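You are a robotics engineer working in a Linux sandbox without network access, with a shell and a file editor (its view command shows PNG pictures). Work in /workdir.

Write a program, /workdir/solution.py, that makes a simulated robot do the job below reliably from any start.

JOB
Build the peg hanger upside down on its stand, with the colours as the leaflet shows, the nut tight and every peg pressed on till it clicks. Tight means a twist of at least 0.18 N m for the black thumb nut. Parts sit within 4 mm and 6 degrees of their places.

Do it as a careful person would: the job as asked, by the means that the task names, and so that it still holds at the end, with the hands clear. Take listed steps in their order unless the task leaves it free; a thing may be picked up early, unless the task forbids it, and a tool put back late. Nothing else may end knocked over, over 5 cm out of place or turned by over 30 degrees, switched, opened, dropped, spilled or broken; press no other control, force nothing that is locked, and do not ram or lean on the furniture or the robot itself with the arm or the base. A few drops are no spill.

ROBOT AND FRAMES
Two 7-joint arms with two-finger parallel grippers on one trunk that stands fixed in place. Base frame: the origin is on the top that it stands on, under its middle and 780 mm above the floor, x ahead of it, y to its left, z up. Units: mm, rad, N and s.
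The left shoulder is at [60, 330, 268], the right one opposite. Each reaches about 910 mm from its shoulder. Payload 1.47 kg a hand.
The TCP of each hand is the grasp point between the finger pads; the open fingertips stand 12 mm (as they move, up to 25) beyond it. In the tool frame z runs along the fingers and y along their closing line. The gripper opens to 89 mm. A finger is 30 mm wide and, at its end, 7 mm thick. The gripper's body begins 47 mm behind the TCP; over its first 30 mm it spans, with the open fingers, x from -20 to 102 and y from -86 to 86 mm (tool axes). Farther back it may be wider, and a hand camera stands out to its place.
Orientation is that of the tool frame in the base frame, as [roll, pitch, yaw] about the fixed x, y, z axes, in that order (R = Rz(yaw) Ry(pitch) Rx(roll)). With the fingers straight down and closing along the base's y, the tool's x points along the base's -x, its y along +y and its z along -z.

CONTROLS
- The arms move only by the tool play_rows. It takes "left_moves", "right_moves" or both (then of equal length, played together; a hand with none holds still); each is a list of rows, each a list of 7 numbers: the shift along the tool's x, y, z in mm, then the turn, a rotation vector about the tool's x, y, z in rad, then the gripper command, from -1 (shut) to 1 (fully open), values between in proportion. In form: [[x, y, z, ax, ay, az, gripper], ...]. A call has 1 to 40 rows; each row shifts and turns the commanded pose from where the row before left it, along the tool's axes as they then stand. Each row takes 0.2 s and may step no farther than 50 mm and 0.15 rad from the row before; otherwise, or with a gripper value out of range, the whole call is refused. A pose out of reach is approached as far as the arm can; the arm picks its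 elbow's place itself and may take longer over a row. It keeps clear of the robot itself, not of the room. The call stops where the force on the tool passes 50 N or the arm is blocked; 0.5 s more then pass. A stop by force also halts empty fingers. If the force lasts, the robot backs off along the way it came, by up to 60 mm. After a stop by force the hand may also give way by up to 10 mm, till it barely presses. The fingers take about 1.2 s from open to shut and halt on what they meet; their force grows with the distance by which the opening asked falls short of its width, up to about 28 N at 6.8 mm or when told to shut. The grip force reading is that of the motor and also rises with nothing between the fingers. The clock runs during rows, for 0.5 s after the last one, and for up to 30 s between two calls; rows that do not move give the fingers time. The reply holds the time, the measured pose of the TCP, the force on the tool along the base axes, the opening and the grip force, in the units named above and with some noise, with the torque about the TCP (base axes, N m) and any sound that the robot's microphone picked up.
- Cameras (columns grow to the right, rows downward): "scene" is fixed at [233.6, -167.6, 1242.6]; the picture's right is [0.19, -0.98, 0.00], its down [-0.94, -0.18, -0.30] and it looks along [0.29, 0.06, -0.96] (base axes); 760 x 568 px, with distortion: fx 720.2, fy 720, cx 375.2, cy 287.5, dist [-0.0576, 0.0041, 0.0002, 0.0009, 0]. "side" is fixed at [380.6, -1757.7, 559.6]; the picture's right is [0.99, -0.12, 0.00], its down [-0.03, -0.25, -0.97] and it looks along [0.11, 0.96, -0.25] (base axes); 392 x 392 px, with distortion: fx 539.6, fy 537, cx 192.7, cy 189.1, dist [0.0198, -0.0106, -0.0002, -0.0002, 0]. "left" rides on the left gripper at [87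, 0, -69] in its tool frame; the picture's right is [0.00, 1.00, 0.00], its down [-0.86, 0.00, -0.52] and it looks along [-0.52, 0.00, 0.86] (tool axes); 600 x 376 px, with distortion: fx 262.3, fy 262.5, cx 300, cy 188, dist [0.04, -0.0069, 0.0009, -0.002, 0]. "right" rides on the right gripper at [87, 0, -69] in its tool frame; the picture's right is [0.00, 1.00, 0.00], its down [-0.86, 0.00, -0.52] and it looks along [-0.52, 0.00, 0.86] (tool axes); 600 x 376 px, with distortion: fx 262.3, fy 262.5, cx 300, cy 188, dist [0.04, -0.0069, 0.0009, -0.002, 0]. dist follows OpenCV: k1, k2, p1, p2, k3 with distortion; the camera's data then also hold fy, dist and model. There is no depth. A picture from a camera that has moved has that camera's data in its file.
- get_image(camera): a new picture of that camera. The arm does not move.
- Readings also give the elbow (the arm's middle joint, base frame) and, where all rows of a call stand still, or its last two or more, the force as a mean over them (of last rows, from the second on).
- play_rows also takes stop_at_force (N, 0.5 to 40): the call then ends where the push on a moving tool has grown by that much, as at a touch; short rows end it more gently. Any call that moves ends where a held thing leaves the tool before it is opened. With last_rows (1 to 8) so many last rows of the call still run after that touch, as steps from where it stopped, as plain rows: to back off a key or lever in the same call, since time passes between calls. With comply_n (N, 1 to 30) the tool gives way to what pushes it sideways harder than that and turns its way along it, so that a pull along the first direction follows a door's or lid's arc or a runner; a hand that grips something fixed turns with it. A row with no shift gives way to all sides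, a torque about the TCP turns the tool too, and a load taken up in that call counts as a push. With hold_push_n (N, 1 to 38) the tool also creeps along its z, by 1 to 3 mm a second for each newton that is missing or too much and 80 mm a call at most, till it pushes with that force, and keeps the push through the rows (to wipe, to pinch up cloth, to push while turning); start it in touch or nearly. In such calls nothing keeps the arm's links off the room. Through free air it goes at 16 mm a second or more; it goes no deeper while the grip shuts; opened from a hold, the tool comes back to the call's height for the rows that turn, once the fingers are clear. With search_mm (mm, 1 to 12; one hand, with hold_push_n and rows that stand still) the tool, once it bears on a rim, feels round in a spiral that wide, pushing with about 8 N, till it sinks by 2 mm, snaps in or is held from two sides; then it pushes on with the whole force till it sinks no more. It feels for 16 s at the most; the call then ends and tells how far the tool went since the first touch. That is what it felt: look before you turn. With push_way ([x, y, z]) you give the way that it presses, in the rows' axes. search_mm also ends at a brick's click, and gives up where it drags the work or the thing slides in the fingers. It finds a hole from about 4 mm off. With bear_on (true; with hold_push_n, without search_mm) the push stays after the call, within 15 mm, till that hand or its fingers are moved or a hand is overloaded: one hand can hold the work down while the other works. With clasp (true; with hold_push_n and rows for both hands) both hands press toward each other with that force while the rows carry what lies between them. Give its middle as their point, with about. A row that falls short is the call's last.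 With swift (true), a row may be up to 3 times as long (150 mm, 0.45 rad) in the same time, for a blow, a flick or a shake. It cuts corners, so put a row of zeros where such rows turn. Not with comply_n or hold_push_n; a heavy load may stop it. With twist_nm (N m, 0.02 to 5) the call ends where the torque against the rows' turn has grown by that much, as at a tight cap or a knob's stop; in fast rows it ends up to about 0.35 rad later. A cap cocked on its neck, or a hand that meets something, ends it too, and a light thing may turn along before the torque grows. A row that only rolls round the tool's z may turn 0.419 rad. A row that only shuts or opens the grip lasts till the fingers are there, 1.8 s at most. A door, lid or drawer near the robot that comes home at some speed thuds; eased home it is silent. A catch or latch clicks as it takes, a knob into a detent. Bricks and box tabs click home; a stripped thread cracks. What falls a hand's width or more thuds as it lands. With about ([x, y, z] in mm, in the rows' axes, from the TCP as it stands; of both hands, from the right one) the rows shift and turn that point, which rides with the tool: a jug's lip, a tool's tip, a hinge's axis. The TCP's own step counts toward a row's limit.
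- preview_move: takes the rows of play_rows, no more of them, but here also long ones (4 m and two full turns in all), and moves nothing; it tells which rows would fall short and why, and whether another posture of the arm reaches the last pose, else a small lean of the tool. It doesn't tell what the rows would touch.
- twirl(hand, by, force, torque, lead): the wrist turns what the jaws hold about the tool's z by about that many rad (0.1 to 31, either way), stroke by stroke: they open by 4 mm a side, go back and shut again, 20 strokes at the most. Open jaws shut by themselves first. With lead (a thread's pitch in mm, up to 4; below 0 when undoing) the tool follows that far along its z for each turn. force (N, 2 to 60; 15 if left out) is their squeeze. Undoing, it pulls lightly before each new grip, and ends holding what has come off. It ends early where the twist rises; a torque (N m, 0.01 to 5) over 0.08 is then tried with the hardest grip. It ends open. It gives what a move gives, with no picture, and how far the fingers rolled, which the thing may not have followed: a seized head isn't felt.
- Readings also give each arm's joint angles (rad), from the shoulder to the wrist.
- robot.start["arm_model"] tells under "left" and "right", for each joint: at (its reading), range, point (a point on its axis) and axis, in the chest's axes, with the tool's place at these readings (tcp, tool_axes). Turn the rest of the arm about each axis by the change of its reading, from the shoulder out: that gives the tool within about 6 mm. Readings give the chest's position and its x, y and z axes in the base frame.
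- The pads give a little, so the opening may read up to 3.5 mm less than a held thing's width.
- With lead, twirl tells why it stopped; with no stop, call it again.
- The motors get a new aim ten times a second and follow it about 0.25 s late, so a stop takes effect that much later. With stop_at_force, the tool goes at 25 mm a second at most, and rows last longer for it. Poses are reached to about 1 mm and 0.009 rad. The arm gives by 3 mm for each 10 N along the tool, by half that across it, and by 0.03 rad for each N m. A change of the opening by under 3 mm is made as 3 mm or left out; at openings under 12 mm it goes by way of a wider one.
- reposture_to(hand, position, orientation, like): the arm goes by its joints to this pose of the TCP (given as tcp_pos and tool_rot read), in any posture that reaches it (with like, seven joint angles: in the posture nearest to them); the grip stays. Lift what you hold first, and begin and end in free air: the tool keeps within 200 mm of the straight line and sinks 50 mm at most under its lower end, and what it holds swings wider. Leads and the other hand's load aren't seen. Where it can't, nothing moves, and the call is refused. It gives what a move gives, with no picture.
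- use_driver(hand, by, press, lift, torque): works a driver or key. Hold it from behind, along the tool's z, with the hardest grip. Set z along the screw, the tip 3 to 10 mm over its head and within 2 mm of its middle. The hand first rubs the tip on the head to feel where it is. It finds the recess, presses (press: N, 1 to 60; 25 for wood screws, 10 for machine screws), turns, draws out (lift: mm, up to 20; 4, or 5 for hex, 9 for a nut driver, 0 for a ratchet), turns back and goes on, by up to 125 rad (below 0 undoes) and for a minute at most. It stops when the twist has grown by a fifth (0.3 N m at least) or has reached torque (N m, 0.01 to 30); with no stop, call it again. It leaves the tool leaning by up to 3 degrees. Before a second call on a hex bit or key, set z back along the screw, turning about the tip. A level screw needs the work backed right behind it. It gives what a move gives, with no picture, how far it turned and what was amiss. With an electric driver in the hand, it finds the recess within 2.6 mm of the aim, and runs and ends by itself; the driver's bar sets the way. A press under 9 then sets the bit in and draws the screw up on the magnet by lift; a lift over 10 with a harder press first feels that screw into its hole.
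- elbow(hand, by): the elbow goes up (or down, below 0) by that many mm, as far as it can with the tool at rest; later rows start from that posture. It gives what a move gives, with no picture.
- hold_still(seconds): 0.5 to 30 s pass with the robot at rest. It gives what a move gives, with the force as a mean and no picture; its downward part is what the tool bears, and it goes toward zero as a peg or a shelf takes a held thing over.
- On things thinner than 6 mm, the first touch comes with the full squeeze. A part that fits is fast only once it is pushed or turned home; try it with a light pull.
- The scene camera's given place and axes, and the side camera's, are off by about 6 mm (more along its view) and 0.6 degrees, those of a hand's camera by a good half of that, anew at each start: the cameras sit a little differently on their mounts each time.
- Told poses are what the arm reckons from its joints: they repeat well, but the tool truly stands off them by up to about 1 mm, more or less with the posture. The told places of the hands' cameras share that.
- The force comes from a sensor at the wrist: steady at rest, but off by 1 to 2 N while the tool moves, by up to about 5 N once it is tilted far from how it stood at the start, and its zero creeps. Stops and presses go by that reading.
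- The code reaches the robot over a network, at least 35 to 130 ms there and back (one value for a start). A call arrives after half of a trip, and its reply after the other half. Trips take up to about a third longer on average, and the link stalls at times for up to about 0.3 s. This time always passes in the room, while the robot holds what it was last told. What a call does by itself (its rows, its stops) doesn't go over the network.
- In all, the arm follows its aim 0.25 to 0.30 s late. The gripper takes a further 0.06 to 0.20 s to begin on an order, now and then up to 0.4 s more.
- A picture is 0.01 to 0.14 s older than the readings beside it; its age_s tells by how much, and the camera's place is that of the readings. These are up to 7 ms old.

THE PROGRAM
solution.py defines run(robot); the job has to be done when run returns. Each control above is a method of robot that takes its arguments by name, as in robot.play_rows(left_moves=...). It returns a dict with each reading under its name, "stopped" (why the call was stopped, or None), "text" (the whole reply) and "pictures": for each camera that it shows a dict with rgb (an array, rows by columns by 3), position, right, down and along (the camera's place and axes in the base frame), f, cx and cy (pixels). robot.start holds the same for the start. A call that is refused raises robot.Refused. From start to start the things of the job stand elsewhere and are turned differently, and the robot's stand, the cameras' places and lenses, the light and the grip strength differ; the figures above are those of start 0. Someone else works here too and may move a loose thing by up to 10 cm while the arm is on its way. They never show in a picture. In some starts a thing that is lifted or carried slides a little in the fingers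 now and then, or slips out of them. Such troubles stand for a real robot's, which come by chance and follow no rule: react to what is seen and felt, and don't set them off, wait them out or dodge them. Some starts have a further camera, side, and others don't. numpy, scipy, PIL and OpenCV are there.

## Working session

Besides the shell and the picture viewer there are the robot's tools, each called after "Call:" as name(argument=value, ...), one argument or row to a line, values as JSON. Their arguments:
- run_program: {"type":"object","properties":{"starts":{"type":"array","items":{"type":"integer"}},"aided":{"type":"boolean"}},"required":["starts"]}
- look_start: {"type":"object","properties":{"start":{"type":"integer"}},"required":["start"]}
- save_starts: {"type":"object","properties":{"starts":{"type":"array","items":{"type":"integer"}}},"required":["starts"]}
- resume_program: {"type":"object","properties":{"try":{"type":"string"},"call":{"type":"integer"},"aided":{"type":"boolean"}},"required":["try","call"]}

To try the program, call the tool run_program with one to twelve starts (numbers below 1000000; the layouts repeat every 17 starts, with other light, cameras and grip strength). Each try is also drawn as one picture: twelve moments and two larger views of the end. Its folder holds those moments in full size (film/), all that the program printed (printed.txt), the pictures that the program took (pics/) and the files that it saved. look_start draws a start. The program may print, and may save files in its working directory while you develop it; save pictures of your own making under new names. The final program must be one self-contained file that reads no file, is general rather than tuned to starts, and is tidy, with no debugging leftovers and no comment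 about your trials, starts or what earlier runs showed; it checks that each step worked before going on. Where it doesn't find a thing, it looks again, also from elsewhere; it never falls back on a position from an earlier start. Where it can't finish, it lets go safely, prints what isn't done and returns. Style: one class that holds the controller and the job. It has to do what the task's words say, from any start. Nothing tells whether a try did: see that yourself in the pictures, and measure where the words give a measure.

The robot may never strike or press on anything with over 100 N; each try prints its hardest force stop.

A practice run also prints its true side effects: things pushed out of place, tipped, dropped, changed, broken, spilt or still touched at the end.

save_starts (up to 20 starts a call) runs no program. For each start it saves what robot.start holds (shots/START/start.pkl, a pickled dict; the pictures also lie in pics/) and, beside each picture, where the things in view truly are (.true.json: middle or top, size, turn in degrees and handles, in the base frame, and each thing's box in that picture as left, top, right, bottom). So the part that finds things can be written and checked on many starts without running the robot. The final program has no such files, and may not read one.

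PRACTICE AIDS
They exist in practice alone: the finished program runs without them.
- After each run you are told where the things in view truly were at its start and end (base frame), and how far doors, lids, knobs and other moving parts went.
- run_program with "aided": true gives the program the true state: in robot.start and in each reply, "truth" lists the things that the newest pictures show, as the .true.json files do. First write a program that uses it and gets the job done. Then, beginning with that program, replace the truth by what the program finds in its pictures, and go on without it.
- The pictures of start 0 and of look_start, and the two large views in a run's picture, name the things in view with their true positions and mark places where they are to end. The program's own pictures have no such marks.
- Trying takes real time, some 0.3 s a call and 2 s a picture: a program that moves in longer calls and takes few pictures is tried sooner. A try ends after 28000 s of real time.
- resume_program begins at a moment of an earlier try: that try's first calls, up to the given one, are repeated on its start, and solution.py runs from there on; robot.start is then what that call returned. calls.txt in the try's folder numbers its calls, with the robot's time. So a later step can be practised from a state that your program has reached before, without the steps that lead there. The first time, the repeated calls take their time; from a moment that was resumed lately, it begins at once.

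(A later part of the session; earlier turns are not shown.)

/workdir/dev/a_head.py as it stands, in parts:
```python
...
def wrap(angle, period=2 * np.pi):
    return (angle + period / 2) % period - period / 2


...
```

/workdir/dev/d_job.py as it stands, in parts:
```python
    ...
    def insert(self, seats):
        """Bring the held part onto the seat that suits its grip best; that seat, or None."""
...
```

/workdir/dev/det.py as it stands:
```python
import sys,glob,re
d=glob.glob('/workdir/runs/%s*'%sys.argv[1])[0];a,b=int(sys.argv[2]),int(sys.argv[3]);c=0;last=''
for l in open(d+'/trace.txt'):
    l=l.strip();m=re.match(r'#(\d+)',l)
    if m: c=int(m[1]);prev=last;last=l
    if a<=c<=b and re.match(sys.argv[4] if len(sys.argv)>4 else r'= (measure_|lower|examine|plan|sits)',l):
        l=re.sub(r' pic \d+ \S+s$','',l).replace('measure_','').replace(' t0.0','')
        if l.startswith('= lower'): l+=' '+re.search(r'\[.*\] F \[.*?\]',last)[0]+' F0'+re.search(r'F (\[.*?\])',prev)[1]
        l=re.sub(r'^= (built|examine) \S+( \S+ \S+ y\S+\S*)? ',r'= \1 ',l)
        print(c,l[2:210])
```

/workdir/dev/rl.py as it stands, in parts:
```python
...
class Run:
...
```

Call:
run_program(
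  starts=[3,1,4,6,9,14],
  aided=true,
)

```text
start 3: the program ran to its end; ended at 337 s after 161 calls; force stops 0; side effects: hanger disc is still touched; picture: runs/021_start3/film.png
truly, at the start (base frame, mm): grey hanger arm middle [256.0, -149.0, 19.0], turned 45.0 degrees; grey hanger arm middle [290.0, -196.0, 19.0], turned -149.0 degrees; grey hanger arm middle [414.0, -355.0, 19.0], turned -141.0 degrees; grey hanger arm middle [468.0, -114.0, 19.0], turned 149.0 degrees; green clamp disc middle [237.0, -328.0, 10.0], turned -96.0 degrees; black thumb nut middle [292.0, -272.0, 16.0], turned 140.0 degrees; yellow swivel peg middle [689.0, 32.0, 39.0], turned 45.0 degrees; yellow swivel peg middle [732.0, 74.0, 39.0], turned 45.0 degrees; yellow swivel peg middle [774.0, 117.0, 39.0], turned 45.0 degrees; yellow swivel peg middle [640.0, 82.0, 39.0], turned 45.0 degrees; blue swivel peg middle [682.0, 124.0, 39.0], turned 45.0 degrees; blue swivel peg middle [725.0, 166.0, 39.0], turned 43.0 degrees; blue swivel peg middle [590.0, 132.0, 39.0], turned 45.0 degrees; blue swivel peg middle [633.0, 174.0, 39.0], turned 45.0 degrees; red swivel peg middle [676.0, 216.0, 39.0], turned 45.0 degrees; leaflet middle [334.0, 101.0, 138.0], turned 47.0 degrees
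truly, at the end (base frame, mm): grey hanger arm middle [570.0, -42.0, 99.0], turned -5.0 degrees; grey hanger arm middle [488.0, -117.0, 99.0], turned -92.0 degrees; grey hanger arm middle [491.0, 43.0, 99.0], turned 91.0 degrees; grey hanger arm middle [411.0, -37.0, 99.0], turned -178.0 degrees; green clamp disc middle [508.0, -80.0, 179.0], turned 147.0 degrees; black thumb nut middle [292.0, -272.0, 16.0], turned 140.0 degrees; yellow swivel peg middle [689.0, 32.0, 39.0], turned 45.0 degrees; yellow swivel peg middle [732.0, 74.0, 39.0], turned 45.0 degrees; yellow swivel peg middle [774.0, 116.0, 39.0], turned 45.0 degrees; yellow swivel peg middle [640.0, 82.0, 39.0], turned 45.0 degrees; blue swivel peg middle [682.0, 124.0, 39.0], turned 45.0 degrees; blue swivel peg middle [725.0, 166.0, 39.0], turned 43.0 degrees; blue swivel peg middle [590.0, 132.0, 39.0], turned 45.0 degrees; blue swivel peg middle [633.0, 174.0, 39.0], turned 45.0 degrees; red swivel peg middle [676.0, 216.0, 39.0], turned 45.0 degrees; green hanger hub middle [491.0, -37.0, 73.0], turned 43.0 degrees
truly, parts that move: spray nozzle turns from 0 (shut) to 90 (open) degrees: 90 at the start, 90 to 90 on the way, 90 at the end
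ution.py", line 1318, in run
    try: b.run()
         ~~~~~^^
  File "solution.py", line 1232, in run
    self.build()
    ~~~~~~~~~~^^
  File "solution.py", line 1215, in build
    self.mount(name, self.free_seats(name))
    ~~~~~~~~~~^^^^^^^^^^^^^^^^^^^^^^^^^^^^^
  File "solution.py", line 1294, in f
    try: r=g(s,*a,**k)
           ~^^^^^^^^^^
  File "solution.py", line 1107, in mount
    seat = self.insert(seats)
  File "solution.py", line 1294, in f
    try: r=g(s,*a,**k)
           ~^^^^^^^^^^
  File "solution.py", line 1043, in insert
    seats.remove(seat)
    ~~~~~~~~~~~~^^^^^^
ValueError: The truth value of an array with more than one element is ambiguous. Use a.any() or a.all()

calls 155 pics 33 time 337.4 cpu 31

start 1: the program ran to its end; ended at 1073 s after 518 calls; force stops 0; side effects: none; picture: runs/021_start1/film.png
truly, at the start (base frame, mm): grey hanger arm middle [529.0, -149.0, 19.0], turned -80.0 degrees; grey hanger arm middle [267.0, -314.0, 19.0], turned -45.0 degrees; grey hanger arm middle [339.0, -127.0, 19.0], turned 52.0 degrees; grey hanger arm middle [361.0, -255.0, 19.0], turned 45.0 degrees; green clamp disc middle [372.0, -328.0, 13.0], turned 96.0 degrees; black thumb nut middle [472.0, -292.0, 16.0], turned 24.0 degrees; yellow swivel peg middle [689.0, 32.0, 39.0], turned 45.0 degrees; yellow swivel peg middle [732.0, 74.0, 39.0], turned 44.0 degrees; yellow swivel peg middle [774.0, 116.0, 39.0], turned 44.0 degrees; yellow swivel peg middle [640.0, 82.0, 39.0], turned 45.0 degrees; blue swivel peg middle [683.0, 124.0, 39.0], turned 45.0 degrees; blue swivel peg middle [725.0, 166.0, 39.0], turned 44.0 degrees; blue swivel peg middle [590.0, 132.0, 39.0], turned 45.0 degrees; blue swivel peg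 middle [633.0, 174.0, 39.0], turned 45.0 degrees; red swivel peg middle [676.0, 216.0, 39.0], turned 44.0 degrees; leaflet middle [334.0, 100.0, 138.0], turned 48.0 degrees
truly, at the end (base frame, mm): grey hanger arm middle [492.0, -118.0, 99.0], turned -89.0 degrees; grey hanger arm middle [491.0, 41.0, 99.0], turned 90.0 degrees; grey hanger arm middle [411.0, -41.0, 99.0], turned -177.0 degrees; grey hanger arm middle [571.0, -39.0, 99.0], turned -1.0 degrees; green clamp disc middle [491.0, -39.0, 105.0], turned 143.0 degrees; black thumb nut middle [491.0, -39.0, 115.0], turned 64.0 degrees; yellow swivel peg middle [416.0, -41.0, 131.0], turned 4.0 degrees; yellow swivel peg middle [492.0, -113.0, 131.0], turned 90.0 degrees; yellow swivel peg middle [566.0, -39.0, 131.0], turned -1.0 degrees; yellow swivel peg middle [491.0, 36.0, 131.0], turned 91.0 degrees; blue swivel peg middle [493.0, -171.0, 131.0], turned -89.0 degrees; blue swivel peg middle [624.0, -40.0, 131.0], turned -1.0 degrees; blue swivel peg middle [491.0, 94.0, 131.0], turned 91.0 degrees; blue swivel peg middle [358.0, -44.0, 131.0], turned 3.0 degrees; red swivel peg middle [491.0, -39.0, 154.0], turned 46.0 degrees; spray head middle [418.0, 593.0, 111.0], turned -73.0 degrees
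The peg hanger is built.
calls 501 pics 111 time 1072.5 cpu 41

start 4: the program ran to its end; ended at 1186 s after 593 calls; force stops 0; side effects: none; picture: runs/021_start4/film.png
truly, at the start (base frame, mm): grey hanger arm middle [256.0, -149.0, 19.0], turned 45.0 degrees; grey hanger arm middle [315.0, -254.0, 19.0], turned -7.0 degrees; grey hanger arm middle [553.0, -187.0, 19.0], turned -160.0 degrees; grey hanger arm middle [447.0, -113.0, 19.0], turned -70.0 degrees; green clamp disc middle [367.0, -359.0, 13.0], turned -60.0 degrees; black thumb nut middle [481.0, -251.0, 16.0], turned 151.0 degrees; yellow swivel peg middle [689.0, 32.0, 39.0], turned 45.0 degrees; yellow swivel peg middle [732.0, 74.0, 39.0], turned 44.0 degrees; yellow swivel peg middle [774.0, 117.0, 39.0], turned 45.0 degrees; yellow swivel peg middle [640.0, 82.0, 39.0], turned 45.0 degrees; blue swivel peg middle [682.0, 124.0, 39.0], turned 45.0 degrees; blue swivel peg middle [725.0, 166.0, 39.0], turned 44.0 degrees; blue swivel peg middle [590.0, 132.0, 39.0], turned 45.0 degrees; blue swivel peg middle [633.0, 174.0, 39.0], turned 45.0 degrees; red swivel peg middle [676.0, 216.0, 39.0], turned 45.0 degrees; leaflet middle [334.0, 101.0, 138.0], turned 48.0 degrees
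truly, at the end (base frame, mm): grey hanger arm middle [566.0, -36.0, 99.0], turned 2.0 degrees; grey hanger arm middle [487.0, -118.0, 99.0], turned -89.0 degrees; grey hanger arm middle [480.0, 42.0, 99.0], turned 95.0 degrees; grey hanger arm middle [406.0, -41.0, 99.0], turned -178.0 degrees; green clamp disc middle [485.0, -39.0, 105.0], turned 18.0 degrees; black thumb nut middle [486.0, -38.0, 115.0], turned 178.0 degrees; yellow swivel peg middle [412.0, -41.0, 131.0], turned -1.0 degrees; yellow swivel peg middle [487.0, -113.0, 131.0], turned 91.0 degrees; yellow swivel peg middle [561.0, -36.0, 131.0], turned 2.0 degrees; yellow swivel peg middle [481.0, 37.0, 131.0], turned 92.0 degrees; blue swivel peg middle [354.0, -43.0, 131.0], turned 2.0 degrees; blue swivel peg middle [721.0, 166.0, 39.0], turned 44.0 degrees; blue swivel peg middle [476.0, 94.0, 131.0], turned 93.0 degrees; blue swivel peg middle [629.0, 173.0, 39.0], turned 45.0 degrees; red swivel peg middle [486.0, -38.0, 154.0], turned 44.0 degrees; spray nozzle middle [404.0, 641.0, 199.0], turned to 90.0 degrees (shut 0.0, open 90.0)
truly, parts that move: spray nozzle turns from 0 (shut) to 90 (open) degrees: 90 at the start, 90 to 90 on the way, 90 at the end
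Not done, because the blue part does not go onto its seat. Not mounted: 3 x blue. The nut is tight.
calls 573 pics 107 time 1185.7 cpu 35

start 6: the program ran to its end; ended at 324 s after 166 calls; force stops 0; side effects: none; picture: runs/021_start6/film.png
truly, at the start (base frame, mm): grey hanger arm middle [256.0, -293.0, 19.0], turned 36.0 degrees; grey hanger arm middle [376.0, -312.0, 19.0], turned 42.0 degrees; grey hanger arm middle [501.0, -236.0, 19.0], turned 168.0 degrees; grey hanger arm middle [396.0, -211.0, 19.0], turned -137.0 degrees; green clamp disc middle [390.0, -394.0, 13.0], turned -33.0 degrees; black thumb nut middle [416.0, -53.0, 16.0], turned 170.0 degrees; yellow swivel peg middle [689.0, 32.0, 39.0], turned 45.0 degrees; yellow swivel peg middle [732.0, 74.0, 39.0], turned 44.0 degrees; yellow swivel peg middle [774.0, 116.0, 39.0], turned 45.0 degrees; yellow swivel peg middle [640.0, 82.0, 39.0], turned 45.0 degrees; blue swivel peg middle [682.0, 124.0, 39.0], turned 45.0 degrees; blue swivel peg middle [725.0, 166.0, 39.0], turned 44.0 degrees; blue swivel peg middle [590.0, 132.0, 39.0], turned 45.0 degrees; blue swivel peg middle [633.0, 174.0, 39.0], turned 45.0 degrees; red swivel peg middle [676.0, 216.0, 39.0], turned 45.0 degrees; leaflet middle [335.0, 97.0, 138.0], turned 45.0 degrees
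truly, at the end (base frame, mm): grey hanger arm middle [571.0, -40.0, 99.0], turned -3.0 degrees; grey hanger arm middle [488.0, -117.0, 99.0], turned -94.0 degrees; grey hanger arm middle [492.0, 43.0, 99.0], turned 89.0 degrees; grey hanger arm middle [411.0, -35.0, 99.0], turned 178.0 degrees; green clamp disc middle [492.0, -36.0, 105.0], turned 58.0 degrees; black thumb nut middle [416.0, -53.0, 16.0], turned 170.0 degrees; yellow swivel peg middle [689.0, 32.0, 39.0], turned 45.0 degrees; yellow swivel peg middle [732.0, 74.0, 39.0], turned 44.0 degrees; yellow swivel peg middle [774.0, 117.0, 39.0], turned 45.0 degrees; yellow swivel peg middle [640.0, 82.0, 39.0], turned 45.0 degrees; blue swivel peg middle [682.0, 124.0, 39.0], turned 45.0 degrees; blue swivel peg middle [725.0, 166.0, 39.0], turned 44.0 degrees; blue swivel peg middle [591.0, 132.0, 39.0], turned 45.0 degrees; blue swivel peg middle [633.0, 174.0, 39.0], turned 45.0 degrees; red swivel peg middle [676.0, 216.0, 39.0], turned 45.0 degrees; spray head middle [418.0, 593.0, 111.0], turned -73.0 degrees
Not done, because the nut part could not be picked up. Not mounted: 1 x nut, 1 x red, 4 x yellow, 4 x blue. The nut is not tight.
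calls 159 pics 41 time 324.3 cpu 61

start 9: the program ran to its end; ended at 646 s after 422 calls; force stops 0; side effects: none; picture: runs/021_start9/film.png
truly, at the start (base frame, mm): grey hanger arm middle [410.0, -307.0, 19.0], turned 88.0 degrees; grey hanger arm middle [403.0, -131.0, 19.0], turned -63.0 degrees; grey hanger arm middle [247.0, -303.0, 19.0], turned -62.0 degrees; grey hanger arm middle [546.0, -200.0, 19.0], turned -156.0 degrees; green clamp disc middle [327.0, -204.0, 13.0], turned -30.0 degrees; black thumb nut middle [265.0, -245.0, 16.0], turned -135.0 degrees; yellow swivel peg middle [689.0, 32.0, 39.0], turned 45.0 degrees; yellow swivel peg middle [732.0, 74.0, 39.0], turned 44.0 degrees; yellow swivel peg middle [774.0, 117.0, 39.0], turned 45.0 degrees; yellow swivel peg middle [640.0, 82.0, 39.0], turned 45.0 degrees; blue swivel peg middle [682.0, 124.0, 39.0], turned 45.0 degrees; blue swivel peg middle [725.0, 166.0, 39.0], turned 44.0 degrees; blue swivel peg middle [590.0, 132.0, 39.0], turned 45.0 degrees; blue swivel peg middle [633.0, 174.0, 39.0], turned 45.0 degrees; red swivel peg middle [676.0, 216.0, 39.0], turned 45.0 degrees; leaflet middle [334.0, 101.0, 138.0], turned 48.0 degrees
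truly, at the end (base frame, mm): grey hanger arm middle [491.0, 42.0, 99.0], turned 88.0 degrees; grey hanger arm middle [416.0, -279.0, 19.0], turned -135.0 degrees; grey hanger arm middle [246.0, -304.0, 19.0], turned -62.0 degrees; grey hanger arm middle [410.0, -39.0, 99.0], turned -179.0 degrees; green clamp disc middle [326.0, -204.0, 13.0], turned -30.0 degrees; black thumb nut middle [264.0, -245.0, 16.0], turned -135.0 degrees; yellow swivel peg middle [688.0, 31.0, 39.0], turned 45.0 degrees; yellow swivel peg middle [731.0, 74.0, 39.0], turned 44.0 degrees; yellow swivel peg middle [774.0, 116.0, 39.0], turned 45.0 degrees; yellow swivel peg middle [639.0, 81.0, 39.0], turned 45.0 degrees; blue swivel peg middle [682.0, 123.0, 39.0], turned 45.0 degrees; blue swivel peg middle [724.0, 166.0, 39.0], turned 44.0 degrees; blue swivel peg middle [590.0, 131.0, 39.0], turned 45.0 degrees; blue swivel peg middle [633.0, 173.0, 39.0], turned 45.0 degrees; red swivel peg middle [675.0, 215.0, 39.0], turned 45.0 degrees; green hanger hub middle [490.0, -38.0, 73.0], turned 46.0 degrees
truly, parts that move: heat dial turns from 0 (shut) to 270 (open) degrees: 0 at the start, 0 to 0 on the way, 0 at the end
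Not done, because the arm part does not go onto its seat. Not mounted: 3 x arm, 1 x disc, 1 x nut, 1 x red, 4 x yellow, 4 x blue. The nut is not tight.
calls 414 pics 82 time 646.2 cpu 29

start 14: the program ran to its end; ended at 1030 s after 527 calls; force stops 0; side effects: none; picture: runs/021_start14/film.png
truly, at the start (base frame, mm): grey hanger arm middle [256.0, -149.0, 19.0], turned 45.0 degrees; grey hanger arm middle [381.0, -102.0, 19.0], turned -131.0 degrees; grey hanger arm middle [259.0, -322.0, 19.0], turned -66.0 degrees; grey hanger arm middle [419.0, -191.0, 19.0], turned -122.0 degrees; green clamp disc middle [287.0, -235.0, 13.0], turned -167.0 degrees; black thumb nut middle [490.0, -206.0, 16.0], turned 146.0 degrees; yellow swivel peg middle [689.0, 32.0, 39.0], turned 45.0 degrees; yellow swivel peg middle [732.0, 74.0, 39.0], turned 44.0 degrees; yellow swivel peg middle [774.0, 117.0, 39.0], turned 45.0 degrees; yellow swivel peg middle [640.0, 82.0, 39.0], turned 45.0 degrees; blue swivel peg middle [682.0, 124.0, 39.0], turned 45.0 degrees; blue swivel peg middle [725.0, 166.0, 39.0], turned 44.0 degrees; blue swivel peg middle [590.0, 132.0, 39.0], turned 45.0 degrees; blue swivel peg middle [633.0, 174.0, 39.0], turned 45.0 degrees; red swivel peg middle [676.0, 216.0, 39.0], turned 45.0 degrees; leaflet middle [334.0, 100.0, 138.0], turned 47.0 degrees
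truly, at the end (base frame, mm): grey hanger arm middle [570.0, -36.0, 99.0], turned 1.0 degrees; grey hanger arm middle [493.0, -117.0, 99.0], turned -88.0 degrees; grey hanger arm middle [412.0, -37.0, 99.0], turned 179.0 degrees; grey hanger arm middle [489.0, 43.0, 99.0], turned 92.0 degrees; green clamp disc middle [491.0, -38.0, 105.0], turned 2.0 degrees; black thumb nut middle [491.0, -37.0, 115.0], turned -178.0 degrees; yellow swivel peg middle [417.0, -37.0, 131.0], turned -1.0 degrees; yellow swivel peg middle [493.0, -112.0, 131.0], turned 88.0 degrees; yellow swivel peg middle [565.0, -36.0, 131.0], turned 2.0 degrees; yellow swivel peg middle [489.0, 38.0, 131.0], turned 92.0 degrees; blue swivel peg middle [494.0, -170.0, 131.0], turned 178.0 degrees; blue swivel peg middle [623.0, -35.0, 131.0], turned 0.0 degrees; blue swivel peg middle [487.0, 96.0, 131.0], turned 92.0 degrees; blue swivel peg middle [359.0, -36.0, 131.0], turned -1.0 degrees; red swivel peg middle [491.0, -37.0, 154.0], turned 44.0 degrees; spray nozzle middle [404.0, 641.0, 199.0], turned to 90.0 degrees (shut 0.0, open 90.0)
truly, parts that move: spray nozzle turns from 0 (shut) to 90 (open) degrees: 90 at the start, 90 to 90 on the way, 90 at the end
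The blue part slipped out of the fingers.
The peg hanger is built.
calls 509 pics 110 time 1029.9 cpu 33
```

```bash
cd /workdir/dev; python sm.py 021
```

```text
== 021_start1

clear @29:  | arm@29: g(c14,p28) L4.3 feel5.4  | arm@53: g(c0,p0) PICKFAIL HUNT@61 g(c0,p0) L4.2 feel5.0  | arm@86: g(c38,p10) nohub L-0.5  | arm@108: g(c43,p1) L4.2 feel4.8 
mount disc@131: g(c5,p10) L3.8 feel4.0 
mount nut@153: g(c0,p0) L4.7 feel6.6 
tight @175: twistTrue 
mount red@209: g(c19,p40) off(0.50/0.43 d[-2.8, -2.4, -0.9]) L7.8 snap0.8 feel7.9  | yellow@232: g(c5,p10) L6.7 feel6.3 snap26.9  | yellow@267: g(c10,p20) L0.8 snap29.9  | yellow@303: g(c17,p34) L0.4 snap15.9  | yellow@336: g(c19,p40) L1.1 snap20.1  | blue@370: g(c5,p10) L0.9 snap18.3 nohanger nohanger  | blue@399: g(c14,p28) off(0.62/1.00 d[0.6, -1.0, -1.8]) L1.2 snap17.6  | blue@433: g(c14,p28) L1.1 snap17.1 nohanger nohanger  | blue@462: g(c19,p40) PICKFAIL HUNT@465 g(c19,p40) off(0.50/1.00 d[1.8, 0.4, -1.2]) L6.9 feel5.5 snap23.5 nohanger nohanger
== 021_start14

clear @29:  | arm@29: g(c11,p10) L-0.2  | arm@51: g(c19,p40) L3.8 feel5.0  | arm@74: g(c20,p28) L3.5 feel4.9  | arm@97: g(c15,p-0) L3.1 feel4.6 
mount disc@120: g(c10,p20) L-1.3 
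mount nut@141: g(c14,p28) PICKFAIL g(c10,p20) L4.5 feel5.7 
tight @173: twistTrue 
mount red@202: g(c19,p40) off(0.43/0.40 d[-1.6, -2.5, -1.8]) L8.3 feel6.8 snap16.5  | yellow@226: g(c5,p10) L1.2 snap24.8  | yellow@261: g(c10,p20) L0.7 snap29.8  | yellow@298: g(c17,p34) L1.8 snap27.8  | yellow@328: g(c19,p40) L6.7 feel6.0 snap20.8  | blue@364: g(c5,p10) L1.1 snap13.3 nohanger nohanger  | blue@392: g(c14,p28) STOP[#402  in row 5 (right hand): the held thing left the tool; the commanded po] PICKFAIL HUNT@402 NOGRASP PICKFAIL NOGRASP off(0.48/0.66 d[0.2, 1.9, 1.1]) nohanger nobuilt L6.1 feel6.9 snap16.1  | blue@440: g(c14,p28) L7.5 feel6.9 snap25.5  | blue@476: g(c19,p40) off(0.54/1.00 d[-4.5, -0.2, 1.4]) L5.6 feel6.7 snap18.5 nohanger nohanger
== 021_start3

clear @29: g(c90,p-0) PUT_ASIDE@39 L0.1  | arm@50: g(c0,p-0) L4.5 feel4.8  | arm@73: g(c11,p10) L3.7 feel4.5  | arm@96: g(c0,p0) L3.4 feel3.4  | arm@119: g(c15,p-0) nohub L4.4 feel5.1 
mount disc@142: g(c24,p51) TRAVELFAIL
== 021_start4

clear @29: g(c17,p10) PUT_ASIDE@39 L-0.1  | arm@50: g(c0,p-0) L-0.7  | arm@72: g(c17,p34) L-0.3  | arm@95: g(c11,p10) L-0.8  | arm@117: g(c15,p-0) L-0.2 
mount disc@139: g(c5,p10) L20.7 feel21.9 
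mount nut@161: g(c0,p0) L-0.6 
tight @182: twistTrue 
mount red@211: g(c19,p40) L5.3 feel4.4 snap19.8  | yellow@237: g(c5,p10) L4.4 feel4.1 snap22.4  | yellow@271: g(c10,p20) L4.2 feel4.1 snap23.4  | yellow@303: g(c17,p34) L0.3 snap21.6  | yellow@332: g(c19,p40) L0.8 snap27.2  | blue@364: g(c5,p10) L0.5 snap21.8 nohanger nohanger  | blue@394: g(c14,p28) L4.7 feel5.2 snap20.3 NOTSIT g(c0,p-0) nohanger nobuilt L52.5 nohanger nobuilt L2.2 NOCLICK g(c0,p-0) off(1.00/1.00 d[-0.6, 0.3, -1.8]) nohanger nobuilt L2.2 NOCLICK g(c0,p-1) nohanger nobuilt L3.0 feel1.7 NOCLICK g(c0,p0) nohanger nobuilt L4.3 feel6.6 NOCLICK g(c0,p1) PICKFAIL g(c1,p-2) nohanger nobuilt L6.5 feel8.4 NOCLICK
== 021_start6

clear @29: g(c16,p-0) PICKFAIL  | arm@32: g(c0,p0) L4.2 feel4.5  | arm@55: g(c11,p10) L-0.4  | arm@77: g(c0,p0) L-0.3  | arm@99: g(c39,p-20) L-0.4 
mount disc@121: g(c10,p19) L20.3 feel21.7 
mount nut@143: NOGRASP NOGRASP PICKFAIL HUNT@143 NOGRASP NOGRASP PICKFAIL HUNT@145 NOGRASP NOGRASP PICKFAIL HUNT@147 NOGRASP NOGRASP PICKFAIL HUNT@149 NOGRASP NOGRASP PICKFAIL HUNT@151 NOGRASP NOGRASP PICKFAIL HUNT@153 NOGRASP NOGRASP PICKFAIL HUNT@155 NOGRASP NOGRASP PICKFAIL
== 021_start9

clear @29:  | arm@29: g(c0,p0) L-0.3  | arm@51: g(c0,p-0) L4.1 feel5.0 NOTSIT g(c11,p10) PICKFAIL g(c10,p20) off(0.73/0.74 d[0.2, 0.5, 1.8]) L19.1 L19.0 L19.0 L18.9 off(0.70/0.76 d[0.1, -0.2, 1.8]) L19.2 L18.9 L19.1 L19.0 off(0.70/0.76 d[0.0, -0.0, 2.1]) L19.2 PUT_ASIDE@131 L-0.2 g(c0,p-0) L19.3 off(0.64/0.64 d[1.8, -0.9, 0.9]) L19.3 L19.8 L19.4 L19.3 L19.4 L19.3 L19.3 L19.1 PUT_ASIDE@197 L-0.0 g(c0,p-0) L19.3 L19.3 L19.1 L19.4 L19.4 L19.0 L19.2 L19.1 L19.4 PUT_ASIDE@265 L-0.0 g(c0,p-0) off(0.63/0.63 d[0.5, 0.1, 1.9]) L19.1 L19.0 L19.1 L19.1 L18.9 L19.2 off(0.64/0.64 d[1.8, -0.6, 1.6]) L18.8 L19.0 off(0.64/0.64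 d[1.3, -0.7, 1.9]) L18.8 PUT_ASIDE@334 L-0.1 g(c0,p-0) off(0.62/0.64 d[1.4, -0.3, 1.8]) L19.3 L19.3 off(0.63/0.63 d[0.8, -0.3, 1.8]) L19.5 L19.3 L19.2 off(0.64/0.64 d[1.0, 0.1, 1.8]) L19.2 L19.1 L19.1 L19.0 PUT_ASIDE@401 off(0.87/0.96 d[1.3, 0.3, 1.8]) L-0.2
```

```bash
cd /workdir/dev; cat > yaws.py <<'E'
import sys; sys.path.insert(0,'/workdir/dev')
from rl import *
R=Run(sys.argv[1]);last=None;known={}
for c,(n,k,d) in enumerate(R.L,1):
    for t in d.get('truth',[]):
        if 'hanger arm' in t['name'] and 95<t['centre'][2]<101: known[round(t['yaw']/90)%4]=int(wrap(t['yaw'],90))
        if 'hub' in t['name']: known[9]=int(t['yaw']-45)
    if c in R.snaps or c==len(R.L):
        print(c,''.join('%3s'%known.get(k,'.') for k in (1,2,3,0)),'h%s'%known.get(9),end=' | ')
print()
E
for r in 021_start1 021_start3 021_start4 021_start14; do python yaws.py $r; done
python det.py 021_start9 66 80 '= (measure_|lower|examine|sits|release)'; python det.py 021_start4 405 428 '= (measure_|lower|sits|release)'; python det.py 021_start6 28 33 '= (find nut|exam|plan)'; python det.py 021_start3 150 160 '#|= travel' | cut -c1-250
```

```text
29   .  .  .  . h0 | 51  -3  .  .  . h0 | 74  -3 -3  .  . h1 | 97  -2 -2 -6  . h-2 | 120  -2 -3 -2 -1 h-1 | 141  -2 -3 -2 -1 h0 | 173  -3 -3 -2 -2 h1 | 202   0  1  1  1 h0 | 226   0  0  0  0 h0 | 261   0 -1 -1 -2 h-2 | 298   1 -2 -1 -1 h-1 | 328   2  0  1  1 h1 | 364   2  0  1  1 h0 | 392   0 -2 -1 -1 h-2 | 440   1  0  1  1 h0 | 476   2 -1  1  1 h0 | 509   2 -1  2  1 h1 | 
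50   .  .  .  . h0 | 73   0  .  .  . h0 | 96   0  0  .  . h1 | 119   0  1 -1  . h-2 | 142   1  2 -2 -5 h-2 | 155   1  2 -2 -5 h-2 | 
50   .  .  .  . h0 | 72  -3  .  .  . h-1 | 95  -3 -3  .  . h-1 | 117  -3 -3 -3  . h-1 | 139  -3 -3 -3 -3 h-1 | 161  -2 -1 -2 -2 h0 | 182  -2 -1 -2 -1 h0 | 211  -1  0 -1  0 h-1 | 237   1  2  1  2 h1 | 271   1 -1 -2 -1 h-2 | 303   3 -1 -1  0 h-1 | 332   3  0  0  1 h0 | 364   3 -1 -1  0 h-1 | 394   1 -2 -2 -1 h-2 | 573   5  2  1  2 h2 | 
29   .  .  .  . h0 | 51  -3  .  .  . h0 | 74  -3 -3  .  . h1 | 97  -2 -2 -6  . h-2 | 120  -2 -3 -2 -1 h-1 | 141  -2 -3 -2 -1 h0 | 173  -3 -3 -2 -2 h1 | 202   0  1  1  1 h0 | 226   0  0  0  0 h0 | 261   0 -1 -1 -2 h-2 | 298   1 -2 -1 -1 h-1 | 328   2  0  1  1 h1 | 364   2  0  1  1 h0 | 392   0 -2 -1 -1 h-2 | 440   1  0  1  1 h0 | 476   2 -1  1  1 h0 | 509   2 -1  2  1 h1 | 
68 lower P(409.4 -35.9 88.4 y179.4) -> 4.15  [424.8, -35.2, 119.8] F [0.1, -0.2, -0.2] F0[0.0, -0.2, 0.0]
73 release -> armP(408.5 -38.9 88.0 y-178.3 t0.6)s1.01 
73 built t0.4)s1.01 -> True fit(P(408.6 -38.5 88.8 y-178.5 t0.4) 0.88 n133)TRUE [410.0, -39.0, 99.0] y-178.0 t0 d[ 1.5 -0.4  0.2]
73 sits armP(408.6 -38.5 88.8 y-178.5 t0.4)s1.01 -> False 
75 examine -> armP(409.2 -39.3 85.8 y-178.4 t6.7)s0.74 TRUE [410.0, -39.0, 99.0] y-178.0 t0 d[-0.4  0.2  3.3]
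75 examine -> armP(409.2 -39.3 85.8 y-178.4 t6.7)s0.74 TRUE [410.0, -39.0, 99.0] y-178.0 t0 d[-0.4  0.2  3.3]
78 examine -> armP(401.1 -131.2 7.8 y-63.2)s1.00 TRUE [402.0, -132.0, 19.0] y-63.0 t0 d[ 0.9 -0.8  1.2]
406 grip . -> None 0.50 n7 1.00 n13 slid [ 1.5 -0.   0.8] now P(329.6 -36.1 172.0 y-0.3 t0.1)TRUE [331.0, -36.0, 202.0] y0.0 t0 d[1.4 0.1 0. ]
406 hanger [.] -> True fit(P(487.7 -34.9 89.4 y89.9) 0.84 n188)
406 built -> True fit(P(408.8 -35.3 89.4 y177.9) 0.91 n69)TRUE [409.0, -35.0, 99.0] y178.0 t0 d[ 0.2  0.3 -0.4]
412 lower P(355.8 -33.4 101.4 y-2.1) -> 4.71  [349.6, -33.0, 164.0] F [-0.8, 0.0, -0.3] F0[-0.3, -0.2, -0.1]
416 hanger [.] -> True fit(P(486.0 -29.1 89.4 y94.2) 0.44 n86)
418 hanger [.] -> True fit(P(486.1 -29.3 89.4 y93.9) 0.45 n83)
420 hanger [.] -> True fit(P(487.0 -30.0 89.4 y92.6) 0.49 n83)
422 hanger [.] -> True fit(P(486.8 -30.3 89.4 y92.6) 0.44 n76)
427 release -> blueP(354.3 -31.0 100.3 y-6.1 t0.4)s1.02 
427 built t0.4)s1.02 -> True fit(P(356.7 -32.3 101.4 y-0.9 t0.4) 0.91 n20)TRUE [356.0, -31.0, 131.0] y-4.0 t0 d[-0.6  1.1 -0.4]
427 sits blueP(356.7 -32.3 101.4 y-0.9 t0.4)s1.02 -> False 
28 find nut -> None nutP(416.1 -52.3 8.5 y44.7)s1.03 TRUE [416.0, -53.0, 16.0] y170.0 t0 d[-0.1 -0.7  1. ]
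28 plan nutP(416.1 -52.3 8.5 y44.7)s1.03 -> grasp(c16 o35 T(0.0 -0.0 29.9 y135.0 p-0 r-0)) 
31 examine -> nutP(415.6 -51.9 8.4 y44.7)s0.86 TRUE [416.0, -53.0, 16.0] y170.0 t0 d[ 0.4 -1.1  1.1]
31 plan armP(501.9 -234.4 8.5 y167.6)s1.02 -> grasp(c0 o28 T(-15.0 -0.0 27.2 y-180.0 p0 r-0)) 
151 51 play_ t325 [237.2, -323.7, 45.6] F [0.1, 0.6, -0.1] w 51.5 j7 2.96
152 52 play_ t327 [252.5, -293.9, 86.6] F [-0.1, 0.4, 0.0] w 51.5 j7 2.92
153 53 play_ t335 [514.4, -88.0, 199.6] F [0.0, 0.8, -0.7] w 51.5 j7 1.37 right hand out of reach, approached as far as the arm can: row 37 (row 37: joint 1, 5 at its end (1 is at the shoulder); short by 9.0 mm a
154 54 play_ t336 [514.6, -88.2, 200.1] F [0.2, 1.0, -0.7] w 51.5 j7 1.36 right hand out of reach, approached as far as the arm can: row 3 (row 3: joint 1, 5 at its end (1 is at the shoulder); short by 11.0 mm an
155 55 play_ t337 [513.4, -88.2, 200.8] F [0.3, 1.0, -0.6] w 51.5 j7 1.36 right hand out of reach, approached as far as the arm can: row 3 (row 3: joint 1, 5 at its end (1 is at the shoulder); short by 11.0 mm an
155 travel T(529.6 -76.6 206.8 y136.0 p51 r-0) -> False 
```

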